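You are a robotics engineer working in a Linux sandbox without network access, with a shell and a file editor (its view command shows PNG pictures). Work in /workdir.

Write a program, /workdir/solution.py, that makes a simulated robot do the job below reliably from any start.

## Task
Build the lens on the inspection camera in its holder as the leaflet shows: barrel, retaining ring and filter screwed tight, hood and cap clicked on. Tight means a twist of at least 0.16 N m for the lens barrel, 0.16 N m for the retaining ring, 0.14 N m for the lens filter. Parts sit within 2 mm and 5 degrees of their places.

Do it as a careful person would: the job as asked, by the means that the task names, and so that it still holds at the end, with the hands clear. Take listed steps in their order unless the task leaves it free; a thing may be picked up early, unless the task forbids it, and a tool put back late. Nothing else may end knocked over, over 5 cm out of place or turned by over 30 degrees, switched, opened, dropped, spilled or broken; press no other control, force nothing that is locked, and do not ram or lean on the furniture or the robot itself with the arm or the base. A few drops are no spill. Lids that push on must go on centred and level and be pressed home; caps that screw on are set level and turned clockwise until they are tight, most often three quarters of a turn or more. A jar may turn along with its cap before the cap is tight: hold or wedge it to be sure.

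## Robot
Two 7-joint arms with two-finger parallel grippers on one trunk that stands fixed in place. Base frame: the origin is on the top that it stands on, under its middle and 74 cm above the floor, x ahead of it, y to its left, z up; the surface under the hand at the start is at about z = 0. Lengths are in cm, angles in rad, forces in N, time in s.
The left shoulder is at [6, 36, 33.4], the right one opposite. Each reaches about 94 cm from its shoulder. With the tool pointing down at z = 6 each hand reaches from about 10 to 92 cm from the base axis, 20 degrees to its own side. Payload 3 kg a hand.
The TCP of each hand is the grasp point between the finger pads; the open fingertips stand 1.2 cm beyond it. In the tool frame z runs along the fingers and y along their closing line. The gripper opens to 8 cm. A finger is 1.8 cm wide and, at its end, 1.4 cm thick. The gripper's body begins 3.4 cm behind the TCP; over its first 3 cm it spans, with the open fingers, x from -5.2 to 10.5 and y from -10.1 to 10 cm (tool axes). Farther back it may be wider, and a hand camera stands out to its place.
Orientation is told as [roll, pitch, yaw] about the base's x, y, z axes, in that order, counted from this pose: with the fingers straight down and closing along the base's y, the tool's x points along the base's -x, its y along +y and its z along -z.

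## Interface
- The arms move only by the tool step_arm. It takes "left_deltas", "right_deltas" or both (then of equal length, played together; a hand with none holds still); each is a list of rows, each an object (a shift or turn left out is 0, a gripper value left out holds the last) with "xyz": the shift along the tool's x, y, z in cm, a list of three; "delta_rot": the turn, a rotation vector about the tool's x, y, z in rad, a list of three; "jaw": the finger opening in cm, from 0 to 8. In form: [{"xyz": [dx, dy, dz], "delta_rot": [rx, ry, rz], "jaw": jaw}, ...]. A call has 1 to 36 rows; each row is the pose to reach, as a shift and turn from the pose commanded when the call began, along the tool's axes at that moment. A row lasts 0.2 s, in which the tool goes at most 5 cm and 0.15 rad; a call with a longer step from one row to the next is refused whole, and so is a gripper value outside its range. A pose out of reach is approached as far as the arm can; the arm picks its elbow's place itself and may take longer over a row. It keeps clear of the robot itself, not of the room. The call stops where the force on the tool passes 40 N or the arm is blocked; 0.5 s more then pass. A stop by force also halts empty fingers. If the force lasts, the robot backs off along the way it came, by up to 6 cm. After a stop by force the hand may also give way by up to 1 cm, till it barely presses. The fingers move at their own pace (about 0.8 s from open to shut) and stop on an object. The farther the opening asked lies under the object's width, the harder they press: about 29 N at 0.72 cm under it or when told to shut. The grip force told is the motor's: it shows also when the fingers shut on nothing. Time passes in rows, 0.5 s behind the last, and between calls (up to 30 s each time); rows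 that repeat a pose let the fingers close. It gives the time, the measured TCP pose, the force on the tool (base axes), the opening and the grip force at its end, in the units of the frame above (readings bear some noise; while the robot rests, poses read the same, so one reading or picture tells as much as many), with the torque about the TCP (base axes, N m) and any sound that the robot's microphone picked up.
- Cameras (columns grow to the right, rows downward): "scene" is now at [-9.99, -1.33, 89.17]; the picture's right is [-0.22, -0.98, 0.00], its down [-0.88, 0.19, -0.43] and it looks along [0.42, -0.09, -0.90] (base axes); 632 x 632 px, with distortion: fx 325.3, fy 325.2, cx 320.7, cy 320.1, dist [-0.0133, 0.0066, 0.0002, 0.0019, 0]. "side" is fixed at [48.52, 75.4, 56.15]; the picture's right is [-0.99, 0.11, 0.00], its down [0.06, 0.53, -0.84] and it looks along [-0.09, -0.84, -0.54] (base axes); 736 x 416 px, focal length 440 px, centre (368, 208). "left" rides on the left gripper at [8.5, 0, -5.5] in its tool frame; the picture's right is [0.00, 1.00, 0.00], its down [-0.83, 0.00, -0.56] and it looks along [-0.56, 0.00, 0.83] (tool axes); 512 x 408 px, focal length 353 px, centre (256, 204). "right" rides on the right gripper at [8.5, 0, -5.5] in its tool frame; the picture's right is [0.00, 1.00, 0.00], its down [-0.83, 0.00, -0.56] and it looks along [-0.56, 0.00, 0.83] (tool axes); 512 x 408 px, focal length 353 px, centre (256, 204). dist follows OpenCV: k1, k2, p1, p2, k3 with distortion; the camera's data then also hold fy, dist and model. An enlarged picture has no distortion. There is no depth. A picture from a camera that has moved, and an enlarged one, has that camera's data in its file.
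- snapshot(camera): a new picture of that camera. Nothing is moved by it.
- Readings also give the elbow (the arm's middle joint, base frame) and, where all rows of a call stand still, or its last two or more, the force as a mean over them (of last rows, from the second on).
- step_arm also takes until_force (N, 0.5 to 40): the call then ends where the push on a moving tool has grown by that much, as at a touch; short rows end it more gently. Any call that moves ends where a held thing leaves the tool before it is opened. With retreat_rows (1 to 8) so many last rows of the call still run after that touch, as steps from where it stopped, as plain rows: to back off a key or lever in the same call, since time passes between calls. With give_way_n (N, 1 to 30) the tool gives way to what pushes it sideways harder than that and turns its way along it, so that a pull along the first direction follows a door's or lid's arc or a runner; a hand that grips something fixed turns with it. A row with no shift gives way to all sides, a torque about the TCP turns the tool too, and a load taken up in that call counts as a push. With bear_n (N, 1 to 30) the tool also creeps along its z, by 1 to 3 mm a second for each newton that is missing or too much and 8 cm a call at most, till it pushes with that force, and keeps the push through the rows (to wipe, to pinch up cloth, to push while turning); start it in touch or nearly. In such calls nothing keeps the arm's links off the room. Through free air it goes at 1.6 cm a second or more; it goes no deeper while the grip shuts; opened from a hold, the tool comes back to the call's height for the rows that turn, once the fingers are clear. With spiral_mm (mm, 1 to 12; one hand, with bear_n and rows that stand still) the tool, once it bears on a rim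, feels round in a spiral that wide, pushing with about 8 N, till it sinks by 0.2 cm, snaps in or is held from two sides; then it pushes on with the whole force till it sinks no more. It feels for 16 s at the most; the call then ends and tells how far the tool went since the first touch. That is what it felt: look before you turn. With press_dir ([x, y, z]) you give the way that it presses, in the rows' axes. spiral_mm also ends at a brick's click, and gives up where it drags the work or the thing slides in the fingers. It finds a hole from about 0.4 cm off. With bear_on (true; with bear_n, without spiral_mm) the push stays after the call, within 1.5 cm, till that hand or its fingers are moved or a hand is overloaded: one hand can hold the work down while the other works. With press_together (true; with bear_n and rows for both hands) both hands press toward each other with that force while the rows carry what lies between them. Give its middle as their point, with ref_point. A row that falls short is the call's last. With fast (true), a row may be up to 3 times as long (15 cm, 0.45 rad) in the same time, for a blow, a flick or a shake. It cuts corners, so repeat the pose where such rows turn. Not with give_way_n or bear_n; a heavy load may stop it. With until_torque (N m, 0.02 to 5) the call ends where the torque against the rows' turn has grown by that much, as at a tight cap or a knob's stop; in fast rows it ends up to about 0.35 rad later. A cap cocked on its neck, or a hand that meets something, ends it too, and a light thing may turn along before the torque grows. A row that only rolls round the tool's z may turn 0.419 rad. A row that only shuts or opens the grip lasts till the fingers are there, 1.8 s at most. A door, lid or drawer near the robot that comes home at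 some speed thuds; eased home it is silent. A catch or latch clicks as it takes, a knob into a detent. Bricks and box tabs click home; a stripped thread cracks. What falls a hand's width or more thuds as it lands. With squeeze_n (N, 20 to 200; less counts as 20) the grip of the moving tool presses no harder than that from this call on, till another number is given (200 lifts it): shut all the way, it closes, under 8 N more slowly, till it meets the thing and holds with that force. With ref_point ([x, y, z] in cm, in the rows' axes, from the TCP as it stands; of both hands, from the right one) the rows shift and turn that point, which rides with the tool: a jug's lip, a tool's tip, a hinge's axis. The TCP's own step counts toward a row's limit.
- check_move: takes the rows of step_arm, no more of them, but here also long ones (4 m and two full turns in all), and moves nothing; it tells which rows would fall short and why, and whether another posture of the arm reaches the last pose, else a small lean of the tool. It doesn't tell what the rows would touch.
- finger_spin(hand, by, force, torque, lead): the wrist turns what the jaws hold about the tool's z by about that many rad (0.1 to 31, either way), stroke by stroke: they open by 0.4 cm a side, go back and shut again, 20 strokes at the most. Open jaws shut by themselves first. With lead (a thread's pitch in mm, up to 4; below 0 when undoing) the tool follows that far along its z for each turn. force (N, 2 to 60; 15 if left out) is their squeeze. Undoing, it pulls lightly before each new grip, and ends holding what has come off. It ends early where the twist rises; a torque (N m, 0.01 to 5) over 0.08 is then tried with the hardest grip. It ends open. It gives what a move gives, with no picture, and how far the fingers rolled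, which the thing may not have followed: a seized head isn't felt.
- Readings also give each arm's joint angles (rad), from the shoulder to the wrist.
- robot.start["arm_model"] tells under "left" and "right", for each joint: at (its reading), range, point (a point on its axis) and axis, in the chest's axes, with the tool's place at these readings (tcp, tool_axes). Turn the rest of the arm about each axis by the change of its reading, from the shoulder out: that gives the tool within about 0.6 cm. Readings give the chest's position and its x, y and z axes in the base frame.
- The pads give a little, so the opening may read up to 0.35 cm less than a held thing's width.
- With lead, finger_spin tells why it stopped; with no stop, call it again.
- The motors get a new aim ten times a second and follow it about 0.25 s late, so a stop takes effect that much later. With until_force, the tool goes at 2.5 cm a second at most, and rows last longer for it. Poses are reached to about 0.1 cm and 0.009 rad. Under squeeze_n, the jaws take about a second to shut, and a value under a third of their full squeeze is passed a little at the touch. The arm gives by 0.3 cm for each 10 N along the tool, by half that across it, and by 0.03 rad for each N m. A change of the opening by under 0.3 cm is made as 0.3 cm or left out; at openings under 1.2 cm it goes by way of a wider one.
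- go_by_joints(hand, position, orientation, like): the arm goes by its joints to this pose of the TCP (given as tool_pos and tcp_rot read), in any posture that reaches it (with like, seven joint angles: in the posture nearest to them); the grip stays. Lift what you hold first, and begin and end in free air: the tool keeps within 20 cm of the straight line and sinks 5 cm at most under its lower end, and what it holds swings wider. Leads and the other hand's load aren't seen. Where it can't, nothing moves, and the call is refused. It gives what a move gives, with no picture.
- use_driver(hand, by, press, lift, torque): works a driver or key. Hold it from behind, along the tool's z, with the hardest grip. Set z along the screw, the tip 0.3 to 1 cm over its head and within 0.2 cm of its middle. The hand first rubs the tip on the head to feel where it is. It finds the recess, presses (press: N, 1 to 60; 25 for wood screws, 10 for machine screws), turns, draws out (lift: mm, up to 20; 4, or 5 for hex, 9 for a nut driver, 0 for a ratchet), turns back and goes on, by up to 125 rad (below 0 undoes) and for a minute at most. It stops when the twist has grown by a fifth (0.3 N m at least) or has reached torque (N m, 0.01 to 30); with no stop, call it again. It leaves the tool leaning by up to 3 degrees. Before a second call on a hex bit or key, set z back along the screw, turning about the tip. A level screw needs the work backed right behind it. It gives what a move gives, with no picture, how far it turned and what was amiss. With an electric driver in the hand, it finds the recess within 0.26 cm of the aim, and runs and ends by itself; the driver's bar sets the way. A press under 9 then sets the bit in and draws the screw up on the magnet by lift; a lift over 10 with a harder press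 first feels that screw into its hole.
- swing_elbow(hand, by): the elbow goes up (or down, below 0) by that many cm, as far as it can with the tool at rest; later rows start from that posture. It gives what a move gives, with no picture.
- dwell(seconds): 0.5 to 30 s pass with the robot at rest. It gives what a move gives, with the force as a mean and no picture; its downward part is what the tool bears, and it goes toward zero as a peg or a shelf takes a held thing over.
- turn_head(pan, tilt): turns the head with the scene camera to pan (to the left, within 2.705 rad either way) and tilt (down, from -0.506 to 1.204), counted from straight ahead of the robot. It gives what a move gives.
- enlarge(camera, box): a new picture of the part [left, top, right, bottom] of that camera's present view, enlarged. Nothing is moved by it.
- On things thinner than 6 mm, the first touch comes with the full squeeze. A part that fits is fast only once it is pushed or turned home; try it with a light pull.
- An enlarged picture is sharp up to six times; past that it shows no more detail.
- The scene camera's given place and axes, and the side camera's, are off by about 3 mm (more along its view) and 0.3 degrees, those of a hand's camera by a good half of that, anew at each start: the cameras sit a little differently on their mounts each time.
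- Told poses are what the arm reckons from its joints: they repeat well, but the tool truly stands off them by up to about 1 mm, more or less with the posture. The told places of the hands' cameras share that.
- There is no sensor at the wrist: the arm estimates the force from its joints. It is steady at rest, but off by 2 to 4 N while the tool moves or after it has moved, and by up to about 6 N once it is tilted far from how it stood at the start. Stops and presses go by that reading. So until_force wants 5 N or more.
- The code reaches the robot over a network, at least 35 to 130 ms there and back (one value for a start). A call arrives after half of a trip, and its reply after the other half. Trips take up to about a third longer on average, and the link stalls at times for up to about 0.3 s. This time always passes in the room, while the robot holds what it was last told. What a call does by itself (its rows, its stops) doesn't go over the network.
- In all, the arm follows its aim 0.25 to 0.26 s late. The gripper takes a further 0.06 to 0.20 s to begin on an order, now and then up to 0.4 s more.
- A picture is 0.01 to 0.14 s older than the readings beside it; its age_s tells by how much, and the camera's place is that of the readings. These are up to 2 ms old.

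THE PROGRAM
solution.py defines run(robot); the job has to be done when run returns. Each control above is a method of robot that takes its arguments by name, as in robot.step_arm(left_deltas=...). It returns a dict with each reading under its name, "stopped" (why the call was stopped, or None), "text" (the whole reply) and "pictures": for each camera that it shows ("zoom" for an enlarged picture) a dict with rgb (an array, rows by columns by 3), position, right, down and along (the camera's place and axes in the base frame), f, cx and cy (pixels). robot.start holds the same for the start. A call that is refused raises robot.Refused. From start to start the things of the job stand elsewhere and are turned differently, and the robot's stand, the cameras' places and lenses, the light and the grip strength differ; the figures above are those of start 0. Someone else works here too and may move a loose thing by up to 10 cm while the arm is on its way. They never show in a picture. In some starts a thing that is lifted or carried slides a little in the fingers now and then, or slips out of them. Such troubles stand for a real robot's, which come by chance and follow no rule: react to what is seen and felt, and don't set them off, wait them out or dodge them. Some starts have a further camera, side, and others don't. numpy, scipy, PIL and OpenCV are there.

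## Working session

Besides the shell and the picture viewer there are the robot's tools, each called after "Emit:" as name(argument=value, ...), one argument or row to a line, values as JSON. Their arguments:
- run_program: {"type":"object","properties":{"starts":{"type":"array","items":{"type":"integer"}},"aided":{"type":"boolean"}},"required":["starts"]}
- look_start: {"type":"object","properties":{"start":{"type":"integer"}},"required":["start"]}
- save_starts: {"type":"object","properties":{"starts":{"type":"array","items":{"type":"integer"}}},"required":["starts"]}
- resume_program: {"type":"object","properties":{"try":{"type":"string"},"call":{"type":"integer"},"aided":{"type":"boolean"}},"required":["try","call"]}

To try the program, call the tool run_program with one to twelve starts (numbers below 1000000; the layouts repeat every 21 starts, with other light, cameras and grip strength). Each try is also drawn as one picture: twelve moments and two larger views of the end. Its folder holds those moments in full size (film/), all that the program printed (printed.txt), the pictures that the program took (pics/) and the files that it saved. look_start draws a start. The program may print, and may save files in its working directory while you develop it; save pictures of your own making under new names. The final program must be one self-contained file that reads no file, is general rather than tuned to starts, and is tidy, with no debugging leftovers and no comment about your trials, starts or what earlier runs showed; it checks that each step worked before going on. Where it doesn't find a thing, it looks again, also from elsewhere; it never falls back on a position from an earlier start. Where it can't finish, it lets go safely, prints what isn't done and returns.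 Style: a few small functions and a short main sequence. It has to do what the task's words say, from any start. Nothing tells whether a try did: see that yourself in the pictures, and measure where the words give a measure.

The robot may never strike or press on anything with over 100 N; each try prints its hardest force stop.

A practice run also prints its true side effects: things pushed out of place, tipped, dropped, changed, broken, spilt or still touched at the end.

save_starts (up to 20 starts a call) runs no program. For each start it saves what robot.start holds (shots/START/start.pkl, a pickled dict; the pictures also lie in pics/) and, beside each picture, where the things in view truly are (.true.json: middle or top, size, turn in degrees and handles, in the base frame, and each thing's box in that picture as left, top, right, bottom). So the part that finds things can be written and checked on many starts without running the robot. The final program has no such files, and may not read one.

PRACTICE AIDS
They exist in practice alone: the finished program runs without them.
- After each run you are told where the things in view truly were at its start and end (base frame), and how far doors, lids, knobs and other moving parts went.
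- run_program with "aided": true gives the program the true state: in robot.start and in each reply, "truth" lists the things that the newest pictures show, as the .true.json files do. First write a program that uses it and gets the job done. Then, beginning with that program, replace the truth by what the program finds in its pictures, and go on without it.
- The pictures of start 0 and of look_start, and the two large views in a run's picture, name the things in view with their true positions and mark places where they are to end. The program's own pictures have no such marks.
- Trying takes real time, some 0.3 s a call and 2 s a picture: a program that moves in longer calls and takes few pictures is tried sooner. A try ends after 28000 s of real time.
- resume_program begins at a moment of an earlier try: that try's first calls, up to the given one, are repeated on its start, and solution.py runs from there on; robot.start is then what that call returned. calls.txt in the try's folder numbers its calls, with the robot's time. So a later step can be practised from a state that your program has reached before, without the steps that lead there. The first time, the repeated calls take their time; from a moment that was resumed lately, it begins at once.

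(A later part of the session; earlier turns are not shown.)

```bash
cd /workdir; grep -v "inspect" runs/038_start22/printed.txt | cut -c1-230 | head -150; cat /tmp/o1
```

```text
take aperture stop right twist -0.61 z [ 0.  0. -1.] jaw 4.8 awkward 0.0 [18.42 11.17  1.8 ]
TROUBLE 288 the aperture stop is not where it was
located 46 [] [('aperture stop', array([12.95, 10.08,  0.65]), array([ 0., -0.,  1.]), np.float64(0.52)), ('lens barrel', array([  8.13, -21.85,   2.24]), array([ 0.65, -0.75, -0.04]), np.float64(0.37))]
take aperture stop left twist -0.44 z [ 0.  0. -1.] jaw 4.8 awkward 0.0 [12.95 10.08  1.8 ]
  down [ 0.11 -0.06 -0.1 ]
  gap 3.32 26.1
  refused [25.28  1.74  8.41] [ 0.83  0.22  0.45  2.63  1.72 -0.1  -2.1 ]
  [4] held aperture stop 0.65 [-0.05 -0.01  0.01] [0.2  0.17 0.  ] | free 0.66 [-0.03 -0.02  0.  ] [-0.34  0.28  0.  ] gap 3.32 | true [31.8, 2.3] [9.7, 11.0] 0 seen [31.77  2.27] 9.73
  [5] top second lens cell 0.82 [ 0.    0.03 -0.  ] | true [30.8, 7.2] [6.6, 8.2] 0 seen [30.83  7.2 ] 6.6
  lowered [ 0.03 -0.02 -0.01] False [-0.5 -0.2  3.3] gap 3.32
  [6] seat aperture stop 0.69 [ 0.01  0.01 -0.01] [-0.21  0.57] aside 0.02 | true [30.8, 7.2] [7.8, 9.1] 0 seen [30.84  7.19] 7.79
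STATE 4 call 418 clock 429.7
take third lens cell left twist 0.1 z [ 0.  0. -1.] jaw 4.8 awkward 0.0 [45.1  24.87  1.8 ]
  down [ 0.08  0.03 -0.05]
  gap 3.28 25.6
  [9] held third lens cell 0.76 [ 0.15 -0.02 -0.01] [-0.14  0.13  0.  ] | free 0.84 [ 0.11 -0.02  0.02] [ 0.57 -0.22  0.  ] gap 3.28 | true [34.0, 3.5] [10.6, 12.0] 0 seen [34.01  3.43] 10.59
  [10] top aperture stop 0.56 [ 0.02  0.05 -0.  ] | true [30.8, 7.2] [7.8, 9.1] 0 seen [30.85  7.22] 7.8
   ! 442 step_arm stopped in row 6 (left hand): touch
  lowered [0.01 0.05 0.02] True [ 0.3  0.  -0.1] gap 3.28
  [11] seat third lens cell 0.82 [ 0.14 -0.01  0.02] [-0.28  0.12] aside 0.12 | true [30.9, 7.2] [8.7, 10.1] 0 seen [30.96  7.16] 8.72
STATE 5 call 445 clock 453.4
take long spacer left twist 0.02 z [ 0.  0. -1.] jaw 4.8 awkward 0.0 [38.68 41.24  2.6 ]
  down [-0.03  0.01  0.01]
  gap 3.26 25.4
  [14] held long spacer 0.61 [ 0.03  0.   -0.04] [ 0.25 -0.5   0.  ] | free 0.56 [-0.08  0.    0.28] [-5.47 -0.33  0.23] gap 3.26 | true [34.1, 3.4] [11.5, 13.3] 0 seen [34.13  3.33] 11.52
  [15] top third lens cell 0.75 [ 0.12 -0.03 -0.  ] | true [30.9, 7.2] [8.7, 10.1] 0 seen [30.95  7.15] 8.7
   ! 468 step_arm stopped in row 6 (left hand): touch
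  lowered [ 0.02 -0.02  0.02] True [1.1 0.4 0.9] gap 3.26
  [16] seat long spacer 0.67 [0.08 0.06 0.05] [ 0.63 -0.25] aside 0.12 | true [30.9, 7.2] [9.7, 11.5] 0 seen [30.92  7.23] 9.75
STATE 6 call 471 clock 477.2
take front lens cell left twist -0.47 z [ 0.  0. -1.] jaw 4.8 awkward 0.0 [12.21 15.74  1.8 ]
  down [ 0.01 -0.01 -0.01]
  gap 3.32 26.1
  refused [22.95  3.79 12.22] [ 0.49  0.03  0.87  2.75  1.84 -0.09 -2.1 ]
  refused [20.13 -3.02 15.44] [ 0.88 -0.08  0.43  2.77  0.92  0.23 -1.05]
  [19] held front lens cell 0.77 [-0.05  0.   -0.03] [-0.3  -0.32  0.  ] | free 0.78 [-0.03  0.   -0.04] [-0.41 -0.34  0.  ] gap 3.32 | true [34.2, 3.4] [13.1, 14.7] 0 seen [34.19  3.36] 13.14
  [20] top long spacer 0.6 [ 0.13 -0.02  0.  ] | true [30.9, 7.2] [9.7, 11.5] 0 seen [30.96  7.16] 9.7
  lowered [ 0.07 -0.   -0.03] False [-0.6  0.6  3.8] gap 3.32
  [21] seat front lens cell 0.81 [0.1  0.01 0.02] [ 0.58 -0.4 ] aside 0.1 | true [31.0, 7.2] [11.1, 12.7] 0 seen [30.93  7.18] 11.12
STATE 7 call 508 clock 522.2
take lens barrel left twist 0.28 z [-0.3  -0.09 -0.95] jaw 6.18 awkward 9.5 [  6.89 -20.22   2.78]
  down [-0.    0.01  0.  ]
  gap 4.64 22.2
  [24] held lens barrel 0.09 [-0.    0.03  0.01] [ 0.03  0.32 -0.29] | free 0.26 [-0.26  0.01 -0.45] [ 2.69  0.15 22.72] gap 4.6 | true [7.9, -22.0] [-0.1, 7.6] 112 seen [  7.85 -22.42] 4.46
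   ! 531 go_by_joints stopped (left hand): the held thing left the tool; the commanded pose is now the measured one
TROUBLE 531 the left arm was stopped: stopped (left hand): the held thing left the tool; the commanded pose is now the measured one
located 45 [] [('lens barrel', array([ 11.52, -19.43,   2.24]), array([-0.16, -0.99, -0.05]), np.float64(0.62))]
  refused [ 12.11 -15.83   9.63] [ 1.01  0.64  0.57  1.88  2.6  -0.5  -2.98]
  refused [ 12.11 -15.83   9.63] [ 1.01  0.64  0.57  1.88  2.6  -0.5  -2.98]
  refused [ 12.11 -15.83   9.63] [ 1.01  0.64  0.57  1.88  2.6  -0.5  -2.98]
  refused [ 12.11 -15.83   9.63] [ 1.01  0.64  0.57  1.88  2.6  -0.5  -2.98]
  refused [ 12.11 -15.83   9.63] [ 1.01  0.64  0.57  1.88  2.6  -0.5  -2.98]
take lens barrel right twist 3.0 z [ 0.  0. -1.] jaw 6.18 awkward 6.5 [ 11.86 -17.36   2.34]
  down [-0.05 -0.03 -0.  ]
  gap 3.92 21.9
  [27] held lens barrel 0.22 [0.05 0.03 0.01] [ 0.02 -1.64 -0.08] | free 0.29 [-0.11 -0.04  0.17] [0.08 0.06 1.2 ] gap 3.92 | true [11.6, -19.4] [1.2, 8.2] 92 seen [ 11.54 -19.29] 4.99
put down 0.56 [ 0.03  0.01 -1.  ] [27.94 -8.71  3.32]
  [28] held lens barrel 0.29 [-0.02 -0.    0.02] [-0.01 -0.14 -0.11] | free 0.29 [-0.02 -0.01  0.02] [ 0.   -0.11  0.03] gap 3.92 | true [29.8, -8.1] [1.8, 8.6] 90 seen [29.98 -7.96] 5.2
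  set [-0.01  0.08 -0.15]
take lens barrel right twist 0.5 z [-0.67 -0.23 -0.71] jaw 6.18 awkward 1.88 [31.94 -7.25  2.95]
  down [-0.02  0.02 -0.01]
  gap 3.94 22.0
  [31] held lens barrel 0.46 [-0.21 -0.03  0.11] [ 0.64  0.02 -0.69] | free 0.33 [-0.29  0.06  0.39] [ 0.64 -0.63 -0.67] gap 3.94 | true [29.9, -8.1] [2.0, 9.0] 92 seen [29.85 -8.05] 5.5
put down -0.52 [ 0.13  0.71 -0.69] [29.96 -8.1   6.92]
  [32] held lens barrel 0.42 [0.01 0.03 0.02] [-0.2  -0.23  0.22] | free 0.25 [-0.09 -0.01  0.53] [-1.02 -0.36  1.1 ] gap 3.94 | true [29.9, -8.1] [2.7, 11.0] 1 seen [30.   -7.92] 2.75
   ! 700 step_arm stopped in row 8 (right hand): touch
  set [0.09 0.01 0.04]
take lens barrel right twist 1.04 z [ 0.  0. -1.] jaw 6.18 awkward 0.0 [30.   -7.95  8.  ]
  down [-0.01  0.    0.02]
  gap 3.94 21.8
  [35] held lens barrel 0.62 [-0.05 -0.    0.04] [ 0.07 -0.2   0.  ] | free 0.62 [-0.05 -0.    0.04] [ 0.03 -0.2   0.  ] gap 3.94 | true [30.8, 12.3] [14.2, 22.4] 0 seen [30.81 12.4 ] 14.14
  [36] top front lens cell 0.73 [ 0.16 -0.04 -0.  ] | true [31.0, 7.2] [11.1, 12.7] 0 seen [30.98  7.24] 11.1
   ! 728 step_arm stopped in row 22 (right hand): touch
  lowered [-0.08  0.02  0.31] True [-1.5  0.7  2.6] gap 3.94
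  [37] seat lens barrel 0.68 [ 0.01  0.05 -0.03] [0.07 0.03] aside 0.03 | true [30.8, 7.2] [4.7, 12.9] 0 seen [30.84  7.33] 4.67
  spin 13.0 6 [-0.12  0.03 -0.17] [-1.4 -0.7]
   ! 735 finger_spin the twist at the wrist rose to the torque asked for
  spin 11.92 7 [-0.1   0.03 -0.23] [ 0.  -0.8]
STATE 8 call 735 clock 931.8
take iris ring left twist -0.06 z [ 0.  0. -1.] jaw 6.2 awkward 0.0 [ 28.98 -16.6    2.7 ]
  down [-0.02  0.07 -0.02]
  gap 4.62 25.5
  [40] held iris ring 0.56 [-0.07 -0.01 -0.  ] [1.73 0.34 0.03] | free 0.56 [-0.06 -0.01 -0.  ] [1.72 0.36 0.03] gap 4.6 | true [34.1, 3.4] [14.2, 15.6] 0 seen [34.14  3.33] 14.18
  [41] top lens barrel 0.59 [ 0.02  0.01 -0.  ] | true [30.8, 7.2] [4.4, 12.6] 0 seen [30.83  7.19] 4.4
  lowered [ 0.   -0.06  2.6 ] False [ 0.7 -0.8  0.1] gap 4.6
  [42] seat iris ring 0.66 [-0.04 -0.    0.05] [-0.6  0.7] aside 0.03 | true [30.7, 7.2] [5.3, 6.7] 0 seen [30.78  7.18] 5.35
STATE 9 call 765 clock 966.7
take scale ring right twist 0.65 z [ 0.  0. -1.] jaw 6.1 awkward 0.0 [ 25.93 -40.43   1.7 ]
  down [-0.01 -0.01  0.  ]
  gap 4.62 25.7
  [45] held scale ring 0.66 [ 0.06 -0.03  0.  ] [ 1.11 -0.21  0.01] | free 0.6 [-0.1   0.04  0.17] [ 1.16 -1.72  0.04] gap 4.62 | true [33.2, 11.6] [14.1, 15.4] 0 seen [33.25 11.62] 14.19
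  [46] top lens barrel 0.67 [-0.02  0.01 -0.  ] | true [30.8, 7.2] [4.4, 12.6] 0 seen [30.79  7.27] 4.4
  lowered [0.03 0.02 1.3 ] False [-0.6 -0.8  4. ] gap 4.62
  [47] seat scale ring 0.72 [-0.03 -0.02  0.08] [-0.79 -1.44] aside 0.03 | true [30.8, 7.2] [6.7, 7.9] 0 seen [30.78  7.24] 6.78
STATE 10 call 800 clock 1010.1
take focus ring right twist 0.29 z [ 0.  0. -1.] jaw 6.22 awkward 0.0 [42.96  2.74  3.  ]
  down [ 0.03 -0.02 -0.03]
  gap 4.66 21.9
  [50] held focus ring 0.68 [ 0.07  0.08 -0.02] [ 0.47 -0.16  0.  ] | free 0.62 [ 0.07  0.08 -0.02] [ 0.82 -0.57  0.01] gap 4.66 | true [33.2, 11.5] [14.2, 17.8] 0 seen [33.25 11.61] 14.24
  [51] top lens barrel 0.59 [-0.01  0.02 -0.  ] | true [30.8, 7.2] [4.4, 12.6] 0 seen [30.8   7.29] 4.4
  lowered [-0.01  0.08  0.05] False [-2.4 -0.3  6.8] gap 4.66
  [52] seat focus ring 0.74 [ 0.02 -0.04  0.06] [-0.13 -0.29] aside 0.05 | true [30.8, 7.2] [7.9, 11.5] 0 seen [30.84  7.23] 7.96
STATE 11 call 827 clock 1039.4
take retaining ring right twist 0.02 z [ 0.  0. -1.] jaw 6.18 awkward 0.0 [ 29.05 -27.     2.5 ]
  down [ 0.01  0.07 -0.03]
  gap 4.62 26.2
  refused [ 37.25 -13.03  10.35] [ 0.36  0.06  0.39  2.78  1.07  0.14 -0.95]
   ! 846 go_by_joints stopped (right hand): the held thing left the tool; the commanded pose is now the measured one
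TROUBLE 846 the right arm was stopped: stopped (right hand): the held thing left the tool; the commanded pose is now the measured one
located 41 [] [('retaining ring', array([ 36.24, -19.64,   1.8 ]), array([-0.,  0.,  1.]), np.float64(0.48))]
take retaining ring right twist 0.67 z [ 0.  0. -1.] jaw 6.18 awkward 0.0 [ 36.24 -19.64   2.5 ]
  down [-0.01  0.05 -0.02]
  gap 4.62 25.7
  [57] held retaining ring 0.52 [-0.05 -0.1   0.  ] [ 1.18 -0.15  0.01] | free 0.42 [-0.27 -0.01  0.29] [ 0.46 -1.71  0.03] gap 4.62 | true [30.8, 12.3] [14.1, 16.1] 0 seen [30.83 12.37] 14.21
  [58] top lens barrel 0.6 [ 0.03  0.   -0.  ] | true [30.8, 7.2] [4.4, 12.6] 0 seen [30.84  7.28] 4.4
   ! 962 step_arm stopped in row 10 (right hand): touch
  lowered [0.1  0.03 0.37] True [-0.2  0.8  2. ] gap 4.6
  [59] seat retaining ring 0.58 [ 0.    0.07 -0.01] [ 0.01 -1.03] aside 0.02 | true [30.8, 7.2] [12.0, 14.0] 0 seen [30.82  7.33] 11.99
  spin 13.0 6 [ 0.03  0.04 -0.24] [-0.2  1.1]
   ! 969 finger_spin the twist at the wrist rose to the torque asked for
  spin 11.92 7 [ 0.    0.06 -0.22] [ 0.  -0.5]
STATE 12 call 969 clock 1279.0
take lens filter left twist -0.87 z [ 0.  0. -1.] jaw 6.18 awkward 0.0 [ 16.5  -24.04   1.45]
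  down [0.03 0.   0.  ]
  gap 4.6 21.7
  [62] held lens filter 0.23 [ 0.02 -0.01 -0.  ] [-0.03  0.26  0.  ] | free 0.69 [-0.06 -0.04  0.67] [-2.31  0.67  0.05] gap 4.53 | true [34.1, 3.4] [14.6, 16.0] 0 seen [34.14  3.41] 15.16
  [63] top retaining ring 0.58 [-0.02  0.02 -0.  ] | true [30.8, 7.2] [11.7, 13.7] 0 seen [30.81  7.19] 11.7
   ! 993 step_arm stopped in row 5 (left hand): the held thing left the tool; the commanded pose is now the measured one
TROUBLE 993 the left hand did not arrive: stopped in row 5 (left hand): the held thing left the tool; the commanded pose is now the measured one
located 33 [] [('lens filter', array([38.18, -5.17,  1.5 ]), array([ 0., -0.,  1.]), np.float64(0.59))]
take lens filter right twist 0.07 z [ 0.  0. -1.] jaw 6.18 awkward 3.5 [38.18 -5.17  2.95]
  down [-0.   -0.    0.02]
  gap 3.96 26.5
TROUBLE 1085 the fingers missed the lens filter
located 36 [] [('lens filter', array([38.34, -5.26,  1.5 ]), array([0., 0., 1.]), np.float64(0.71))]
take lens filter right twist -0.64 z [ 0.  0. -1.] jaw 6.18 awkward 3.5 [38.34 -5.26  2.95]
  down [-0.07 -0.01  0.  ]
  gap 3.96 25.3
TROUBLE 1184 the fingers missed the lens filter
located 35 [] [('lens filter', array([38.28, -5.18,  1.5 ]), array([0., 0., 1.]), np.float64(0.7))]
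take lens filter left twist -1.19 z [ 0.  0. -1.] jaw 6.18 awkward 3.5 [38.28 -5.18  2.95]
  down [ 0.03 -0.08  0.03]
  gap 3.85 25.9
TROUBLE 1282 the fingers missed the lens filter
located 30 [] [('lens filter', array([38.35, -5.16,  1.5 ]), array([ 0., -0.,  1.]), np.float64(0.62))]
take lens filter right twist 0.06 z [ 0.  0. -1.] jaw 6.18 awkward 3.5 [38.35 -5.16  2.95]
  down [0.02 0.02 0.01]
  gap 3.96 21.4
TROUBLE 1374 the fingers missed the lens filter
located 32 [] [('lens filter', array([38.54, -5.25,  1.5 ]), array([0., 0., 1.]), np.float64(0.73))]
4 ok calls 335 sim 506 cpu 77 mount [30.8  -2.77] extra takes [('aperture stop', 3.6), ('lens barrel', 6.0), ('lens barrel', 2.4), ('lens hood', 0.0), ('dust cap', 3.5)] {'the lens is out of reach'}
7 ok calls 290 sim 440 cpu 29 mount [30.51 -2.91] extra takes [('rear lens cell', 3.3), ('lens barrel', 1.9), ('lens filter', 4.1)] set()
9 ok calls 284 sim 424 cpu 37 mount [30.89  6.97] extra takes [('second lens cell', 4.7), ('lens barrel', 3.4), ('lens barrel', 0.0), ('lens barrel', 0.0)] {'the right hand did not arrive: out of reach'}
16 ok calls 318 sim 472 cpu 42 mount [30.43  7.4 ] extra takes [('third lens cell', 4.5), ('lens barrel', 6.5), ('lens barrel', 2.4), ('lens filter', 3.6), ('dust cap', 4.2)] set()
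17 ok calls 306 sim 464 cpu 38 mount [30.99 -7.74] extra takes [('third lens cell', 3.6), ('lens barrel', 6.0), ('lens barrel', 1.9), ('scale ring', 3.6)] set()
18 ok calls 288 sim 425 cpu 45 mount [30.69  1.81] extra takes [('lens barrel', 2.4), ('scale ring', 3.5), ('retaining ring', 3.5)] set()
19 ok calls 281 sim 408 cpu 22 mount [30.69  2.28] extra takes [('rear lens cell', 3.5), ('aperture stop', 4.1), ('lens barrel', 2.9)] set()
20 ok calls 299 sim 459 cpu 49 mount [25.87 -7.71] extra takes [('short spacer', 4.7), ('lens barrel', 2.4)] set()
```

```bash
cd /workdir && ls && wc -l src/*.py && cat dev/mk.sh dev/devhead.py dev/r1.py && cat src/a_head.py src/b_parts.py
```

```text
__pycache__
dev
old
out
pics
runs
shots
solution.py
src
start0
   73 src/a_head.py
   98 src/b_parts.py
  200 src/c_vision.py
  187 src/d_bench.py
  285 src/e_arm.py
  164 src/f_plan.py
  385 src/g_job.py
 1392 total
#!/bin/bash
cd /workdir; cat src/*.py dev/devhead.py dev/${1:-r1}.py > solution.py; python3 -m py_compile solution.py && echo built


import pickle, time, os
np.set_printoptions(precision=2, suppress=True, linewidth=200)
def log(*a): print(*[round(float(v), 2) if isinstance(v, (float, np.floating)) else v for v in a], flush=True)
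def plain(p): return {k: getattr(p, k) for k in ('position', 'axes', 'f', 'centre', 'rgb')}
NOTES = []; TRUTH = [{}]
def note(picture, seen, what, *a):
    log(f"  [{len(NOTES)}]", what, seen.name, *a, *(["| true", t['centre'][:2], t['foot_top_z'], t['tilt'], "seen", seen.middle[:2], seen.foot[2]] if (t := TRUTH[0].get(seen.name)) else []))
    d = plain(picture); d['rgb'] = cv2.imencode('.png', d['rgb'])[1]
    NOTES.append((what, seen.name, seen.foot, seen.axis, [(p.name, p.foot) for p in seen.among], d, a[0]))
class Counted:
    def __init__(s, robot): s.r = robot; s.start = robot.start; s.n = 0; s.last = {}; s.clock = 0
    def __getattr__(s, k):
        f = getattr(s.r, k)
        if not callable(f) or k == 'Refused': return f
        def g(**a):
            r = f(**a); s.n += 1
            for line_ in r['text'].split('\n'):
                if any(w in line_.lower() for w in ('sound', 'heard', 'click', 'thud', 'crack')): log('   ~', s.n, line_[:200])
            if r.get('stopped'): log('   !', s.n, k, r["stopped"].replace("; the commanded pose now lies on the row's line, as far along as the tool got", "").replace("the force on the tool changed by as much as was asked", "touch")[:200])
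            if k == 'enlarge' and 'truth' in r: s.truth = {t['name']: t for t in r['truth']}; TRUTH[0] = s.truth
            s.last = r; s.clock = r.get('clock', s.clock); return r
        return g
def save_state(job, robot, tag):
    b = job.bench
    st = dict(n=robot.n, model=robot.start['arm_model'], chest=robot.start['chest position'], parts=[(p.foot, p.axis) for p in b.parts], mount=b.mount.foot, built=len(b.built),
              trays=[(t.middle, t.axes, t.half, t.rounding) for t in b.trays], leaflet=[(t.middle, t.axes, t.half, t.rounding) for t in b.leaflet], limits=b.limits,
              arms=[(a.camera_error, a.mount, a.offsets, a.aim, a.load and (a.load.name, a.load.foot, a.load.axis)) for a in job.arms], readings={k: v for k, v in job.arms[0].readings.items() if k.startswith(('left_', 'right_'))},
              active=job.active and job.active.name)
    pickle.dump(st, open(f'state_{tag}.pkl', 'wb')); log('STATE', tag, 'call', robot.n, 'clock', robot.clock)
def load_state(robot, f):
    st = pickle.load(open(f, 'rb')); robot.n = st['n']
    robot.start = {'arm_model': st['model'], 'chest position': st['chest'], **st['readings'], **{k: v for k, v in robot.start.items() if k.startswith(('left_', 'right_'))}}
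    job = Job(robot); b = job.bench
    for p, (f_, a) in zip(b.parts, st['parts']): p.foot, p.axis = f_, a
    b.mount.foot, b.mount.axis, b.mount.patch = st['mount'], UP, None; b.built = b.parts[:st['built']]; b.trays = [Block(*t) for t in st['trays']]; b.leaflet = [Block(*t) for t in st['leaflet']]; b.limits = st['limits']
    for a, (e, m, o, aim, load) in zip(job.arms, st['arms']):
        a.camera_error, a.mount, a.offsets, a.aim = e, m, o, aim
        if load: a.load = [p for p in b.parts if p.name == load[0]][0].at(*load[1:])
        if a.name == st['active']: job.active = a
    return job


def run(robot):
    robot = Counted(robot); t0 = time.time()
    job = load_state(robot, '/workdir/dev/state.pkl') if robot.start['clock'] > 1 else Job(robot)
    try:
        if job.bench.mount.foot is None:
            job.persist(job.survey); save_state(job, robot, 0)
        while job.bench.loose():
            job.persist(job.build_next); save_state(job, robot, len(job.bench.built))
    except Trouble as trouble:
        print("GAVE UP", trouble)
    finally:
        save_state(job, robot, 'end')
        pickle.dump(NOTES, open('notes.pkl', 'wb'))
    job.persist(job.park)
    print("END calls", robot.n, "real", round(time.time() - t0), "cpu", round(time.process_time()))
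"""Builds the lens on the inspection camera, part by part in the leaflet's order.

Lengths are in cm and angles in rad, in the base frame. Every part is a solid of revolution: it is
found and measured by fitting the outline of its cross-section to the hand cameras' pictures.
"""
import copy
import heapq
import itertools
import math
import re
from dataclasses import dataclass, replace
from functools import cached_property

import cv2
import numpy as np
from scipy.ndimage import maximum_filter
from scipy.optimize import least_squares, linear_sum_assignment
from scipy.spatial.transform import Rotation

UP = np.array([0.0, 0.0, 1.0])
deg = math.radians


class Trouble(Exception):
    """A step did not work."""


# ---------------------------------------------------------------- geometry

def unit(v):
    v = np.asarray(v, float)
    return v / (np.linalg.norm(v, axis=-1, keepdims=True) + 1e-12)


def turn(rotvec):
    return cv2.Rodrigues(np.asarray(rotvec, float))[0]


def rotvec(R):
    return Rotation.from_matrix(R).as_rotvec()


def heading(yaw):
    return np.array([math.cos(yaw), math.sin(yaw), 0.0])


def tool_axes(yaw, tilt=0.0):
    """Fingers down and closing level; a positive tilt lifts the hand's camera side."""
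    return turn(yaw * UP) @ turn([0, tilt, 0]) @ np.diag([-1.0, 1.0, -1.0])


def yaw_of(R):
    return math.atan2(-R[0, 1], R[1, 1])


def axes_about(axis):
    x = unit(np.cross([0, 1, 0] if abs(axis[1]) < 0.9 else [1, 0, 0], axis))
    return np.stack([x, np.cross(axis, x), axis], 1)


def grid(*values):
    return np.stack(np.meshgrid(*values, indexing="ij"), -1).reshape(-1, len(values))


def span(reach, step):
    n = math.ceil(reach / step)
    return np.arange(-n, n + 1) * step


def apart(a, b):
    return math.hypot(a[0] - b[0], a[1] - b[1])




# ---------------------------------------------------------------- the parts

@dataclass(eq=False)
class Part:
    name: str
    profile: list                   # the cross-section's corners (radius, height), anticlockwise
    colour: tuple
    seat: float = 0.0               # height of its foot once built in
    grip: float = 0.6               # height of the fingertips over its foot
    joint: str = "set"              # or "screw" or "click"
    patch: tuple = None             # radius, height and colour of a second colour on it
    bands: tuple = ()               # radius and height of the circles at which its colour changes
    foot: np.ndarray = None
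    axis: np.ndarray = None
    among: tuple = ()               # other parts that may hide some of it

    def __post_init__(self):
        self.profile = np.array(self.profile, float)
        self.radius, self.height = self.profile.max(0)
        self.width = 2 * self.profile[self.profile[:, 1] >= self.grip, 0].max()     # between the fingers
        self.jaw = 2 * self.radius + 1.4                                            # an opening that clears it

    @property
    def middle(self):
        return self.foot + self.axis * self.height / 2

    @property
    def top(self):
        return self.foot + self.axis * self.height

    @property
    def depth(self):
        """How far under its middle its lowest point is."""
        r, z = self.profile.T
        return max(r * math.hypot(*self.axis[:2]) + (self.height / 2 - z) * self.axis[2])

    def at(self, foot, axis=UP):
        return replace(self, foot=foot, axis=axis)

    def turned(self, axis):
        return self.at(self.middle - axis * self.height / 2, axis)

    def centred(self):
        """As the closing fingers leave it, in the tool's frame."""
        return self.at(self.foot * [1, 0, 1], unit(self.axis * [1, 0, 1]))

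    def move_to(self, seen):
        self.foot, self.axis = (seen.foot, seen.axis) if seen else (None, None)

    def lying(self, yaw):
        """Its axis when it lies on its side."""
        return min((unit(heading(yaw) + slope * UP) for slope in span(0.06, 0.015)), key=lambda a: self.at(UP, a).depth)

    def settled(self, axis):
        """The axis nearest to this one with which it rests on the bench."""
        return np.sign(axis[2]) * UP if abs(axis[2]) > 0.7 else self.lying(math.atan2(axis[1], axis[0]))

    def resting(self, place, axis=UP):
        return self.at(place + self.at(place, axis).depth * UP - axis * self.height / 2, axis)


def cell(height, bore):
    return [(bore, 0), (1.1, 0), (1.2, 0.1), (1.2, 0.4), (1.65, 0.4), (1.7, 0.45), (1.7, height - 0.05),
            (1.65, height), (1.33, height), (1.24, height - 0.09), (1.24, height - 0.45), (bore, height - 0.45)]


def ring(height, *band):
    return [(2.1, 0), (2.35, 0), *band, (2.35, height - 0.04), (2.31, height), (2.14, height), (2.1, height - 0.04)]


BLACK, SILVER = (26, 26, 26), (175, 175, 175)
MOUNT = Part("camera's mount", [(0, 0), (1.75, 0), (1.75, 0.54), (1.69, 0.6), (1.32, 0.6), (1.24, 0.52), (1.24, 0.1), (0, 0.1)],
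             SILVER, 4.6, patch=(3.3, -2.4, (170, 135, 75)))
PARTS = [
    Part("rear lens cell", cell(1.4, 0), (125, 29, 23), 4.8),
    Part("short spacer", cell(1.2, 0.95), (150, 115, 35), 5.8),
    Part("second lens cell", cell(1.6, 0), (38, 80, 155), 6.6),
    Part("aperture stop", cell(1.3, 0.38), BLACK, 7.8),
    Part("third lens cell", cell(1.4, 0), (34, 110, 54), 8.7),
    Part("long spacer", cell(1.8, 0.95), SILVER, 9.7),
    Part("front lens cell", cell(1.6, 0), (105, 58, 128), 11.1),
    Part("lens barrel", [(1.8, 0), (2.39, 0), (2.39, 0.84), (2.33, 0.9), (2.05, 0.9), (2.05, 8.13), (1.98, 8.2), (1.79, 8.2)],
         BLACK, 4.4, 6.0, "screw", (2.05, 7.8, SILVER), [(2.05, 7.43), (2.05, 8.11)]),
    Part("iris ring", ring(1.4, (2.4, 0.08), (2.4, 0.58), (2.35, 0.6)), BLACK, 5.3, 0.7),
    Part("scale ring", ring(1.2), SILVER, 6.7, 0.5),
    Part("focus ring", ring(3.6, (2.41, 0.3), (2.41, 3.3), (2.35, 3.32)), BLACK, 7.9, 1.8),
    Part("retaining ring", [(2.1, 0), (2.35, 0), (2.39, 0.57), (2.39, 1.32), (2.33, 1.41), (2.05, 1.41), (2.05, 1.92), (1.97, 2),
                            (1.68, 2), (1.68, 1.45), (1.4, 1.45), (1.4, 1), (2.1, 1)],
         (190, 105, 22), 11.7, 0.5, "screw", None, [(2.05, 1.46), (2.05, 1.9)]),
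    Part("lens filter", [(2.1, 0), (2.35, 0), (2.39, 0.1), (2.39, 0.82), (2.33, 0.9), (2.03, 0.9), (2.03, 1.4), (1.8, 1.4),
                         (1.8, 1.02), (0, 1.02), (0, 0.6), (2.1, 0.6)], SILVER, 13.14, 0.25, "screw"),
    Part("lens hood", [(2.09, 0), (2.4, 0), (2.4, 0.7), (2.7, 1.3), (2.7, 2.6), (2.52, 2.6), (2.52, 1.3), (2.09, 0.7)],
         BLACK, 14.05, 1.4, "click"),
    Part("dust cap", [(0, 0), (2.47, 0), (2.47, 0.5), (2.69, 0.5), (2.69, 1.2), (2.6, 1.3), (0, 1.3)],
         (205, 168, 48), 16.17, 0.7, "click"),
]
```

```bash
cd /workdir && cat src/c_vision.py
```

```text
# ---------------------------------------------------------------- pictures

def sample(image, pixels):
    """The image's values at these pixels."""
    flat = pixels.reshape(-1, 2).astype(np.float32) - 0.5
    padded = np.pad(flat, ((0, 512 - len(flat) % 512), (0, 0))).reshape(-1, 512, 2)
    values = cv2.remap(image, padded, None, cv2.INTER_LINEAR, borderMode=cv2.BORDER_REPLICATE)
    return values.reshape(-1, 3)[:len(flat)].reshape(*pixels.shape[:-1], 3)


def edge_field(image, blur, faint):
    """Per pixel: the edge's direction as a vector of twice its angle, and its strength, from 0 to 1."""
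    gx, gy = (cv2.Sobel(image, -1, *d, scale=1 / 8) for d in ((1, 0), (0, 1)))
    field = np.stack([gx * gx - gy * gy, 2 * gx * gy, gx * gx + gy * gy], -1).sum(2)
    field = cv2.GaussianBlur(field, (0, 0), blur)
    return field / (field[..., 2:] + faint ** 2)


@dataclass
class Picture:
    position: np.ndarray
    axes: np.ndarray                # columns: right, down, along
    f: float
    centre: tuple
    rgb: np.ndarray = None

    @cached_property
    def tones(self):
        return cv2.GaussianBlur(np.log(self.rgb.astype(np.float32) + 25), (0, 0), 0.7)

    @cached_property
    def edges(self):
        return edge_field(self.tones, 0.5, 0.06)

    def corrected(self, error):
        """The picture with its camera shifted and turned along its own axes."""
        return replace(self, position=self.position + self.axes @ error[:3], axes=self.axes @ turn(error[3:]))

    def reduced(self, by):
        rgb = cv2.resize(self.rgb, None, fx=by, fy=by, interpolation=cv2.INTER_AREA)
        return replace(self, f=self.f * by, centre=np.multiply(self.centre, by), rgb=rgb)

    def project(self, points):
        local = (points - self.position) @ self.axes
        return self.f * local[..., :2] / np.maximum(local[..., 2:], 0.1) + self.centre

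    def scale(self, point):
        """Pixels per cm there."""
        return self.f / max((point - self.position) @ self.axes[:, 2], 0.1)

    def shows(self, points):
        """Which points lie in the picture and not behind the open fingers."""
        pixels = self.project(points)
        across, down = np.moveaxis((pixels - self.centre) / self.f, -1, 0)
        inside = (pixels > 2).all(-1) & (pixels < np.array(self.rgb.shape[1::-1]) - 2).all(-1)
        return inside & ((down < 0.27) | (abs(across) < 0.37))

    def colours(self, points):
        """The tones at these points; not a number where they are not seen."""
        return np.where(self.shows(points)[..., None], sample(self.tones, self.project(points)), np.nan)

    def normals(self, points, tangents):
        along = unit(self.project(points + 0.01 * tangents) - self.project(points))
        return along[:, ::-1] * [1, -1]

    def support(self, points, tangents, shifts):
        """How well a line's points lie on edges of their direction, for each shift of the line."""
        nx, ny = self.normals(points, tangents).T
        field = sample(self.edges, self.project(points + shifts[:, None]))
        return (field[..., 0] * (nx * nx - ny * ny) + field[..., 1] * 2 * nx * ny).mean(1)

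    def nearest_edges(self, points, tangents, reach):
        """For each point of a line: the edge's pixel beside it, the normal there and a weight."""
        pixels, normals = self.project(points), self.normals(points, tangents)
        steps = span(reach + 1, 0.5)
        rays = pixels[:, None] + steps[:, None] * normals[:, None]
        tones = np.mean([sample(self.tones, rays + k * normals[:, None, ::-1] * [1, -1]) for k in range(-2, 3)], 0)
        rise = np.linalg.norm(tones[:, 2:] - tones[:, :-2], axis=2)
        before, here, after, steps = rise[:, :-2], rise[:, 1:-1], rise[:, 2:], steps[2:-2]
        peaks = (here > before) & (here >= after)
        best = np.arange(len(points)), np.argmax(peaks * np.sqrt(here) * np.exp(-(steps / reach) ** 2), 1)
        fine = (before - after) / np.minimum(before - 2 * here + after, -1e-9)
        offsets = steps[best[1]] + 0.25 * np.clip(fine[best], -1, 1)
        return pixels + offsets[:, None] * normals, normals, peaks[best] * np.minimum(here[best] / 0.06, 1)


# ---------------------------------------------------------------- seeing a part

def facets(part):
    """The cross-section's sides and their outward normals."""
    sides = np.roll(part.profile, -1, 0) - part.profile
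    return sides, unit(sides[:, ::-1] * [1, -1])


def revolve(part, sections, angles):
    """Vectors (radius, height) of the cross-section turned about the part's axis."""
    local = np.stack([sections[:, 0] * np.cos(angles), sections[:, 0] * np.sin(angles), sections[:, 1]], 1)
    return local @ axes_about(part.axis).T


def unhidden(part, points, eye):
    """Which points neither the part nor those around it hide."""
    rays = points[:, None] + unit(eye - points)[:, None] * np.linspace(0.2, 3, 50)[:, None] ** 2
    seen = np.ones(len(points), bool)
    for solid in (part, *part.among):
        body = np.zeros((900, 300), np.uint8)
        cv2.fillPoly(body, [np.round(solid.profile * 100).astype(np.int32) + [0, 5]], 1)
        x, y, z = np.moveaxis((rays - solid.foot) @ axes_about(solid.axis) * 100, -1, 0)
        cells = np.clip(z + 5.5, 0, 899).astype(int), np.minimum(np.hypot(x, y) + 0.5, 299).astype(int)
        seen &= ~cv2.erode(body, np.ones((3, 3)))[cells].any(1)
    return seen


def outline(part, eye, n):
    """Points and tangents of the part's contours as seen from there, n to a circle."""
    sides, normals = facets(part)
    x, y, z = (eye - part.foot) @ axes_about(part.axis)
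    angles = np.linspace(0, math.tau, n, endpoint=False)
    lines = [(r, h, a, 1, 0, a + math.pi / 2) for r, h in part.bands for a in angles]
    for (r, h), side, before, normal in zip(part.profile, sides, np.roll(normals, 1, 0), normals):
        sight = np.stack([x * np.cos(angles) + y * np.sin(angles) - r, np.full(n, z - h)], 1)
        if r > 0 and before[0] * normal[1] > before[1] * normal[0]:
            lines += [(r, h, a, 1, 0, a + math.pi / 2) for a in angles[(sight @ before) * (sight @ normal) < 0]]
        grazing = (normal[0] * r + normal[1] * (h - z)) / (normal[0] * math.hypot(x, y) + 1e-9)
        if normal[0] > 0.5 and abs(grazing) < 1:
            count = int(np.linalg.norm(side) * n / 12)
            for k, way in itertools.product(range(count), (1, -1)):
                a = math.atan2(y, x) + way * math.acos(grazing)
                lines.append((*((r, h) + side * (k + 0.5) / count), a, *unit(side), a))
    lines = np.array(lines)
    points, tangents = part.foot + revolve(part, lines[:, :2], lines[:, 2]), revolve(part, lines[:, 3:5], lines[:, 5])
    seen = unhidden(part, points, eye)
    return points[seen], tangents[seen]


def colour_match(part, picture):
    """How like the part's colours the picture is where the part would be, from 0 to 1."""
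    sides, normals = facets(part)
    skin = np.array([(*(corner + side * k), *normal) for corner, side, normal in zip(part.profile, sides, normals)
                     for k in np.linspace(0, 1, round(np.linalg.norm(side) / 0.2) + 2)[1:-1]])
    skin, angles = np.repeat(skin, 16, 0), np.tile(np.arange(16) * math.tau / 16, len(skin))
    upward = (revolve(part, skin[:, 2:], angles)[:, 2] > 0.85) & (skin[:, 0] > 0.65 * part.radius)
    areas = [(part.foot + revolve(part, skin[upward, :2], angles[upward]), part.colour)]
    if part.patch:
        areas.append((part.foot + revolve(part, np.tile(part.patch[:2], (16, 1)), angles[:16]), part.patch[2]))
    match = 1.0
    for points, colour in areas:
        points = points[unhidden(part, points, picture.position) & picture.shows(points)]
        if len(points):
            gain, paler = grid(np.geomspace(0.4, 2, 16), [-0.08, 0, 0.12]).T[..., None]
            shades = np.log(np.clip(gain * (colour + paler * (max(colour) - np.array(colour))), 0, 255) + 25)
            misses = np.linalg.norm(sample(picture.tones, picture.project(points))[:, None] - shades, axis=2).min(1)
            match /= 1 + (np.quantile(misses, 0.4) / 0.27) ** 4
    return match


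def search(part, picture, shifts, count):
    """Yields the part at the best few of these shifts, each with how well its outline lies on edges there."""
    fit = picture.support(*outline(part, picture.position, 32), shifts)
    for _ in range(count):
        best = fit.argmax()
        yield part.at(part.foot + shifts[best], part.axis), fit[best]
        fit[np.linalg.norm(shifts - shifts[best], axis=1) < 0.19] = 0


def refine(part, picture, rise=0.001, lean=0.001, reaches=(0.2, 0.1, 0.05)):
    """The part fitted to the picture's edges, free to rise and lean by about so much, and how well it fits."""
    slack = np.array([0.3, 0.3, rise, lean, lean, 0.1])
    scale = picture.scale(part.middle)
    blur = max(0.8, 0.02 * scale)
    for reach in reaches:
        points, tangents = outline(part, picture.position, 100)
        edges, normals, weights = picture.nearest_edges(points, tangents, max(reach * scale, 2))
        weights *= ((edges > 3) & (edges < np.array(picture.rgb.shape[1::-1]) - 3)).all(1)
        miss = ((picture.project(points) - edges) * normals).sum(1) / blur
        pull = np.stack([((picture.project(points + d) - picture.project(points)) * normals).sum(1)
                         for d in np.eye(3) * 0.001], 1) / (0.001 * blur)
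        J = np.hstack([pull, np.cross(points - part.middle, pull)]) * slack
        step = np.zeros(6)
        for tolerance in np.geomspace(max(reach * scale / blur / 2, 1), 1, 6):
            weighted = J.T * weights / (1 + ((miss + J @ step) / tolerance) ** 2) ** 2 / 10
            step = -np.linalg.solve(weighted @ J + np.eye(6), weighted @ miss)
        axis = turn(step[3:] * slack[3:]) @ part.axis
        part = part.at(part.middle + step[:3] * slack[:3] - axis * part.height / 2, axis)
    return part, np.mean(weights * np.exp(-(miss + J @ step) ** 2))


def recognise(guesses, picture, shifts, expected=None, **freedom):
    """The best of these guesses at a part's pose fitted to the picture, and a score from 0 to 1."""
    coarse = picture.reduced(min(1, 13 / picture.scale(guesses[0].middle)))
    found = [peak for guess in guesses for peak in search(guess, coarse, shifts, max(1, 3 // len(guesses)))]
    starts = [guess for guess, fit in sorted(found, key=lambda peak: -peak[1])[:4] if fit > 0.2]
    best = guesses[0], 0.0
    for guess in filter(None, [expected, *starts]):
        if colour_match(guess, picture) > 0.1:
            guess, fit = refine(guess, picture, **freedom)
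            best = max(best, (guess, fit * colour_match(guess, picture)), key=lambda fitted: fitted[1])
    return best
```

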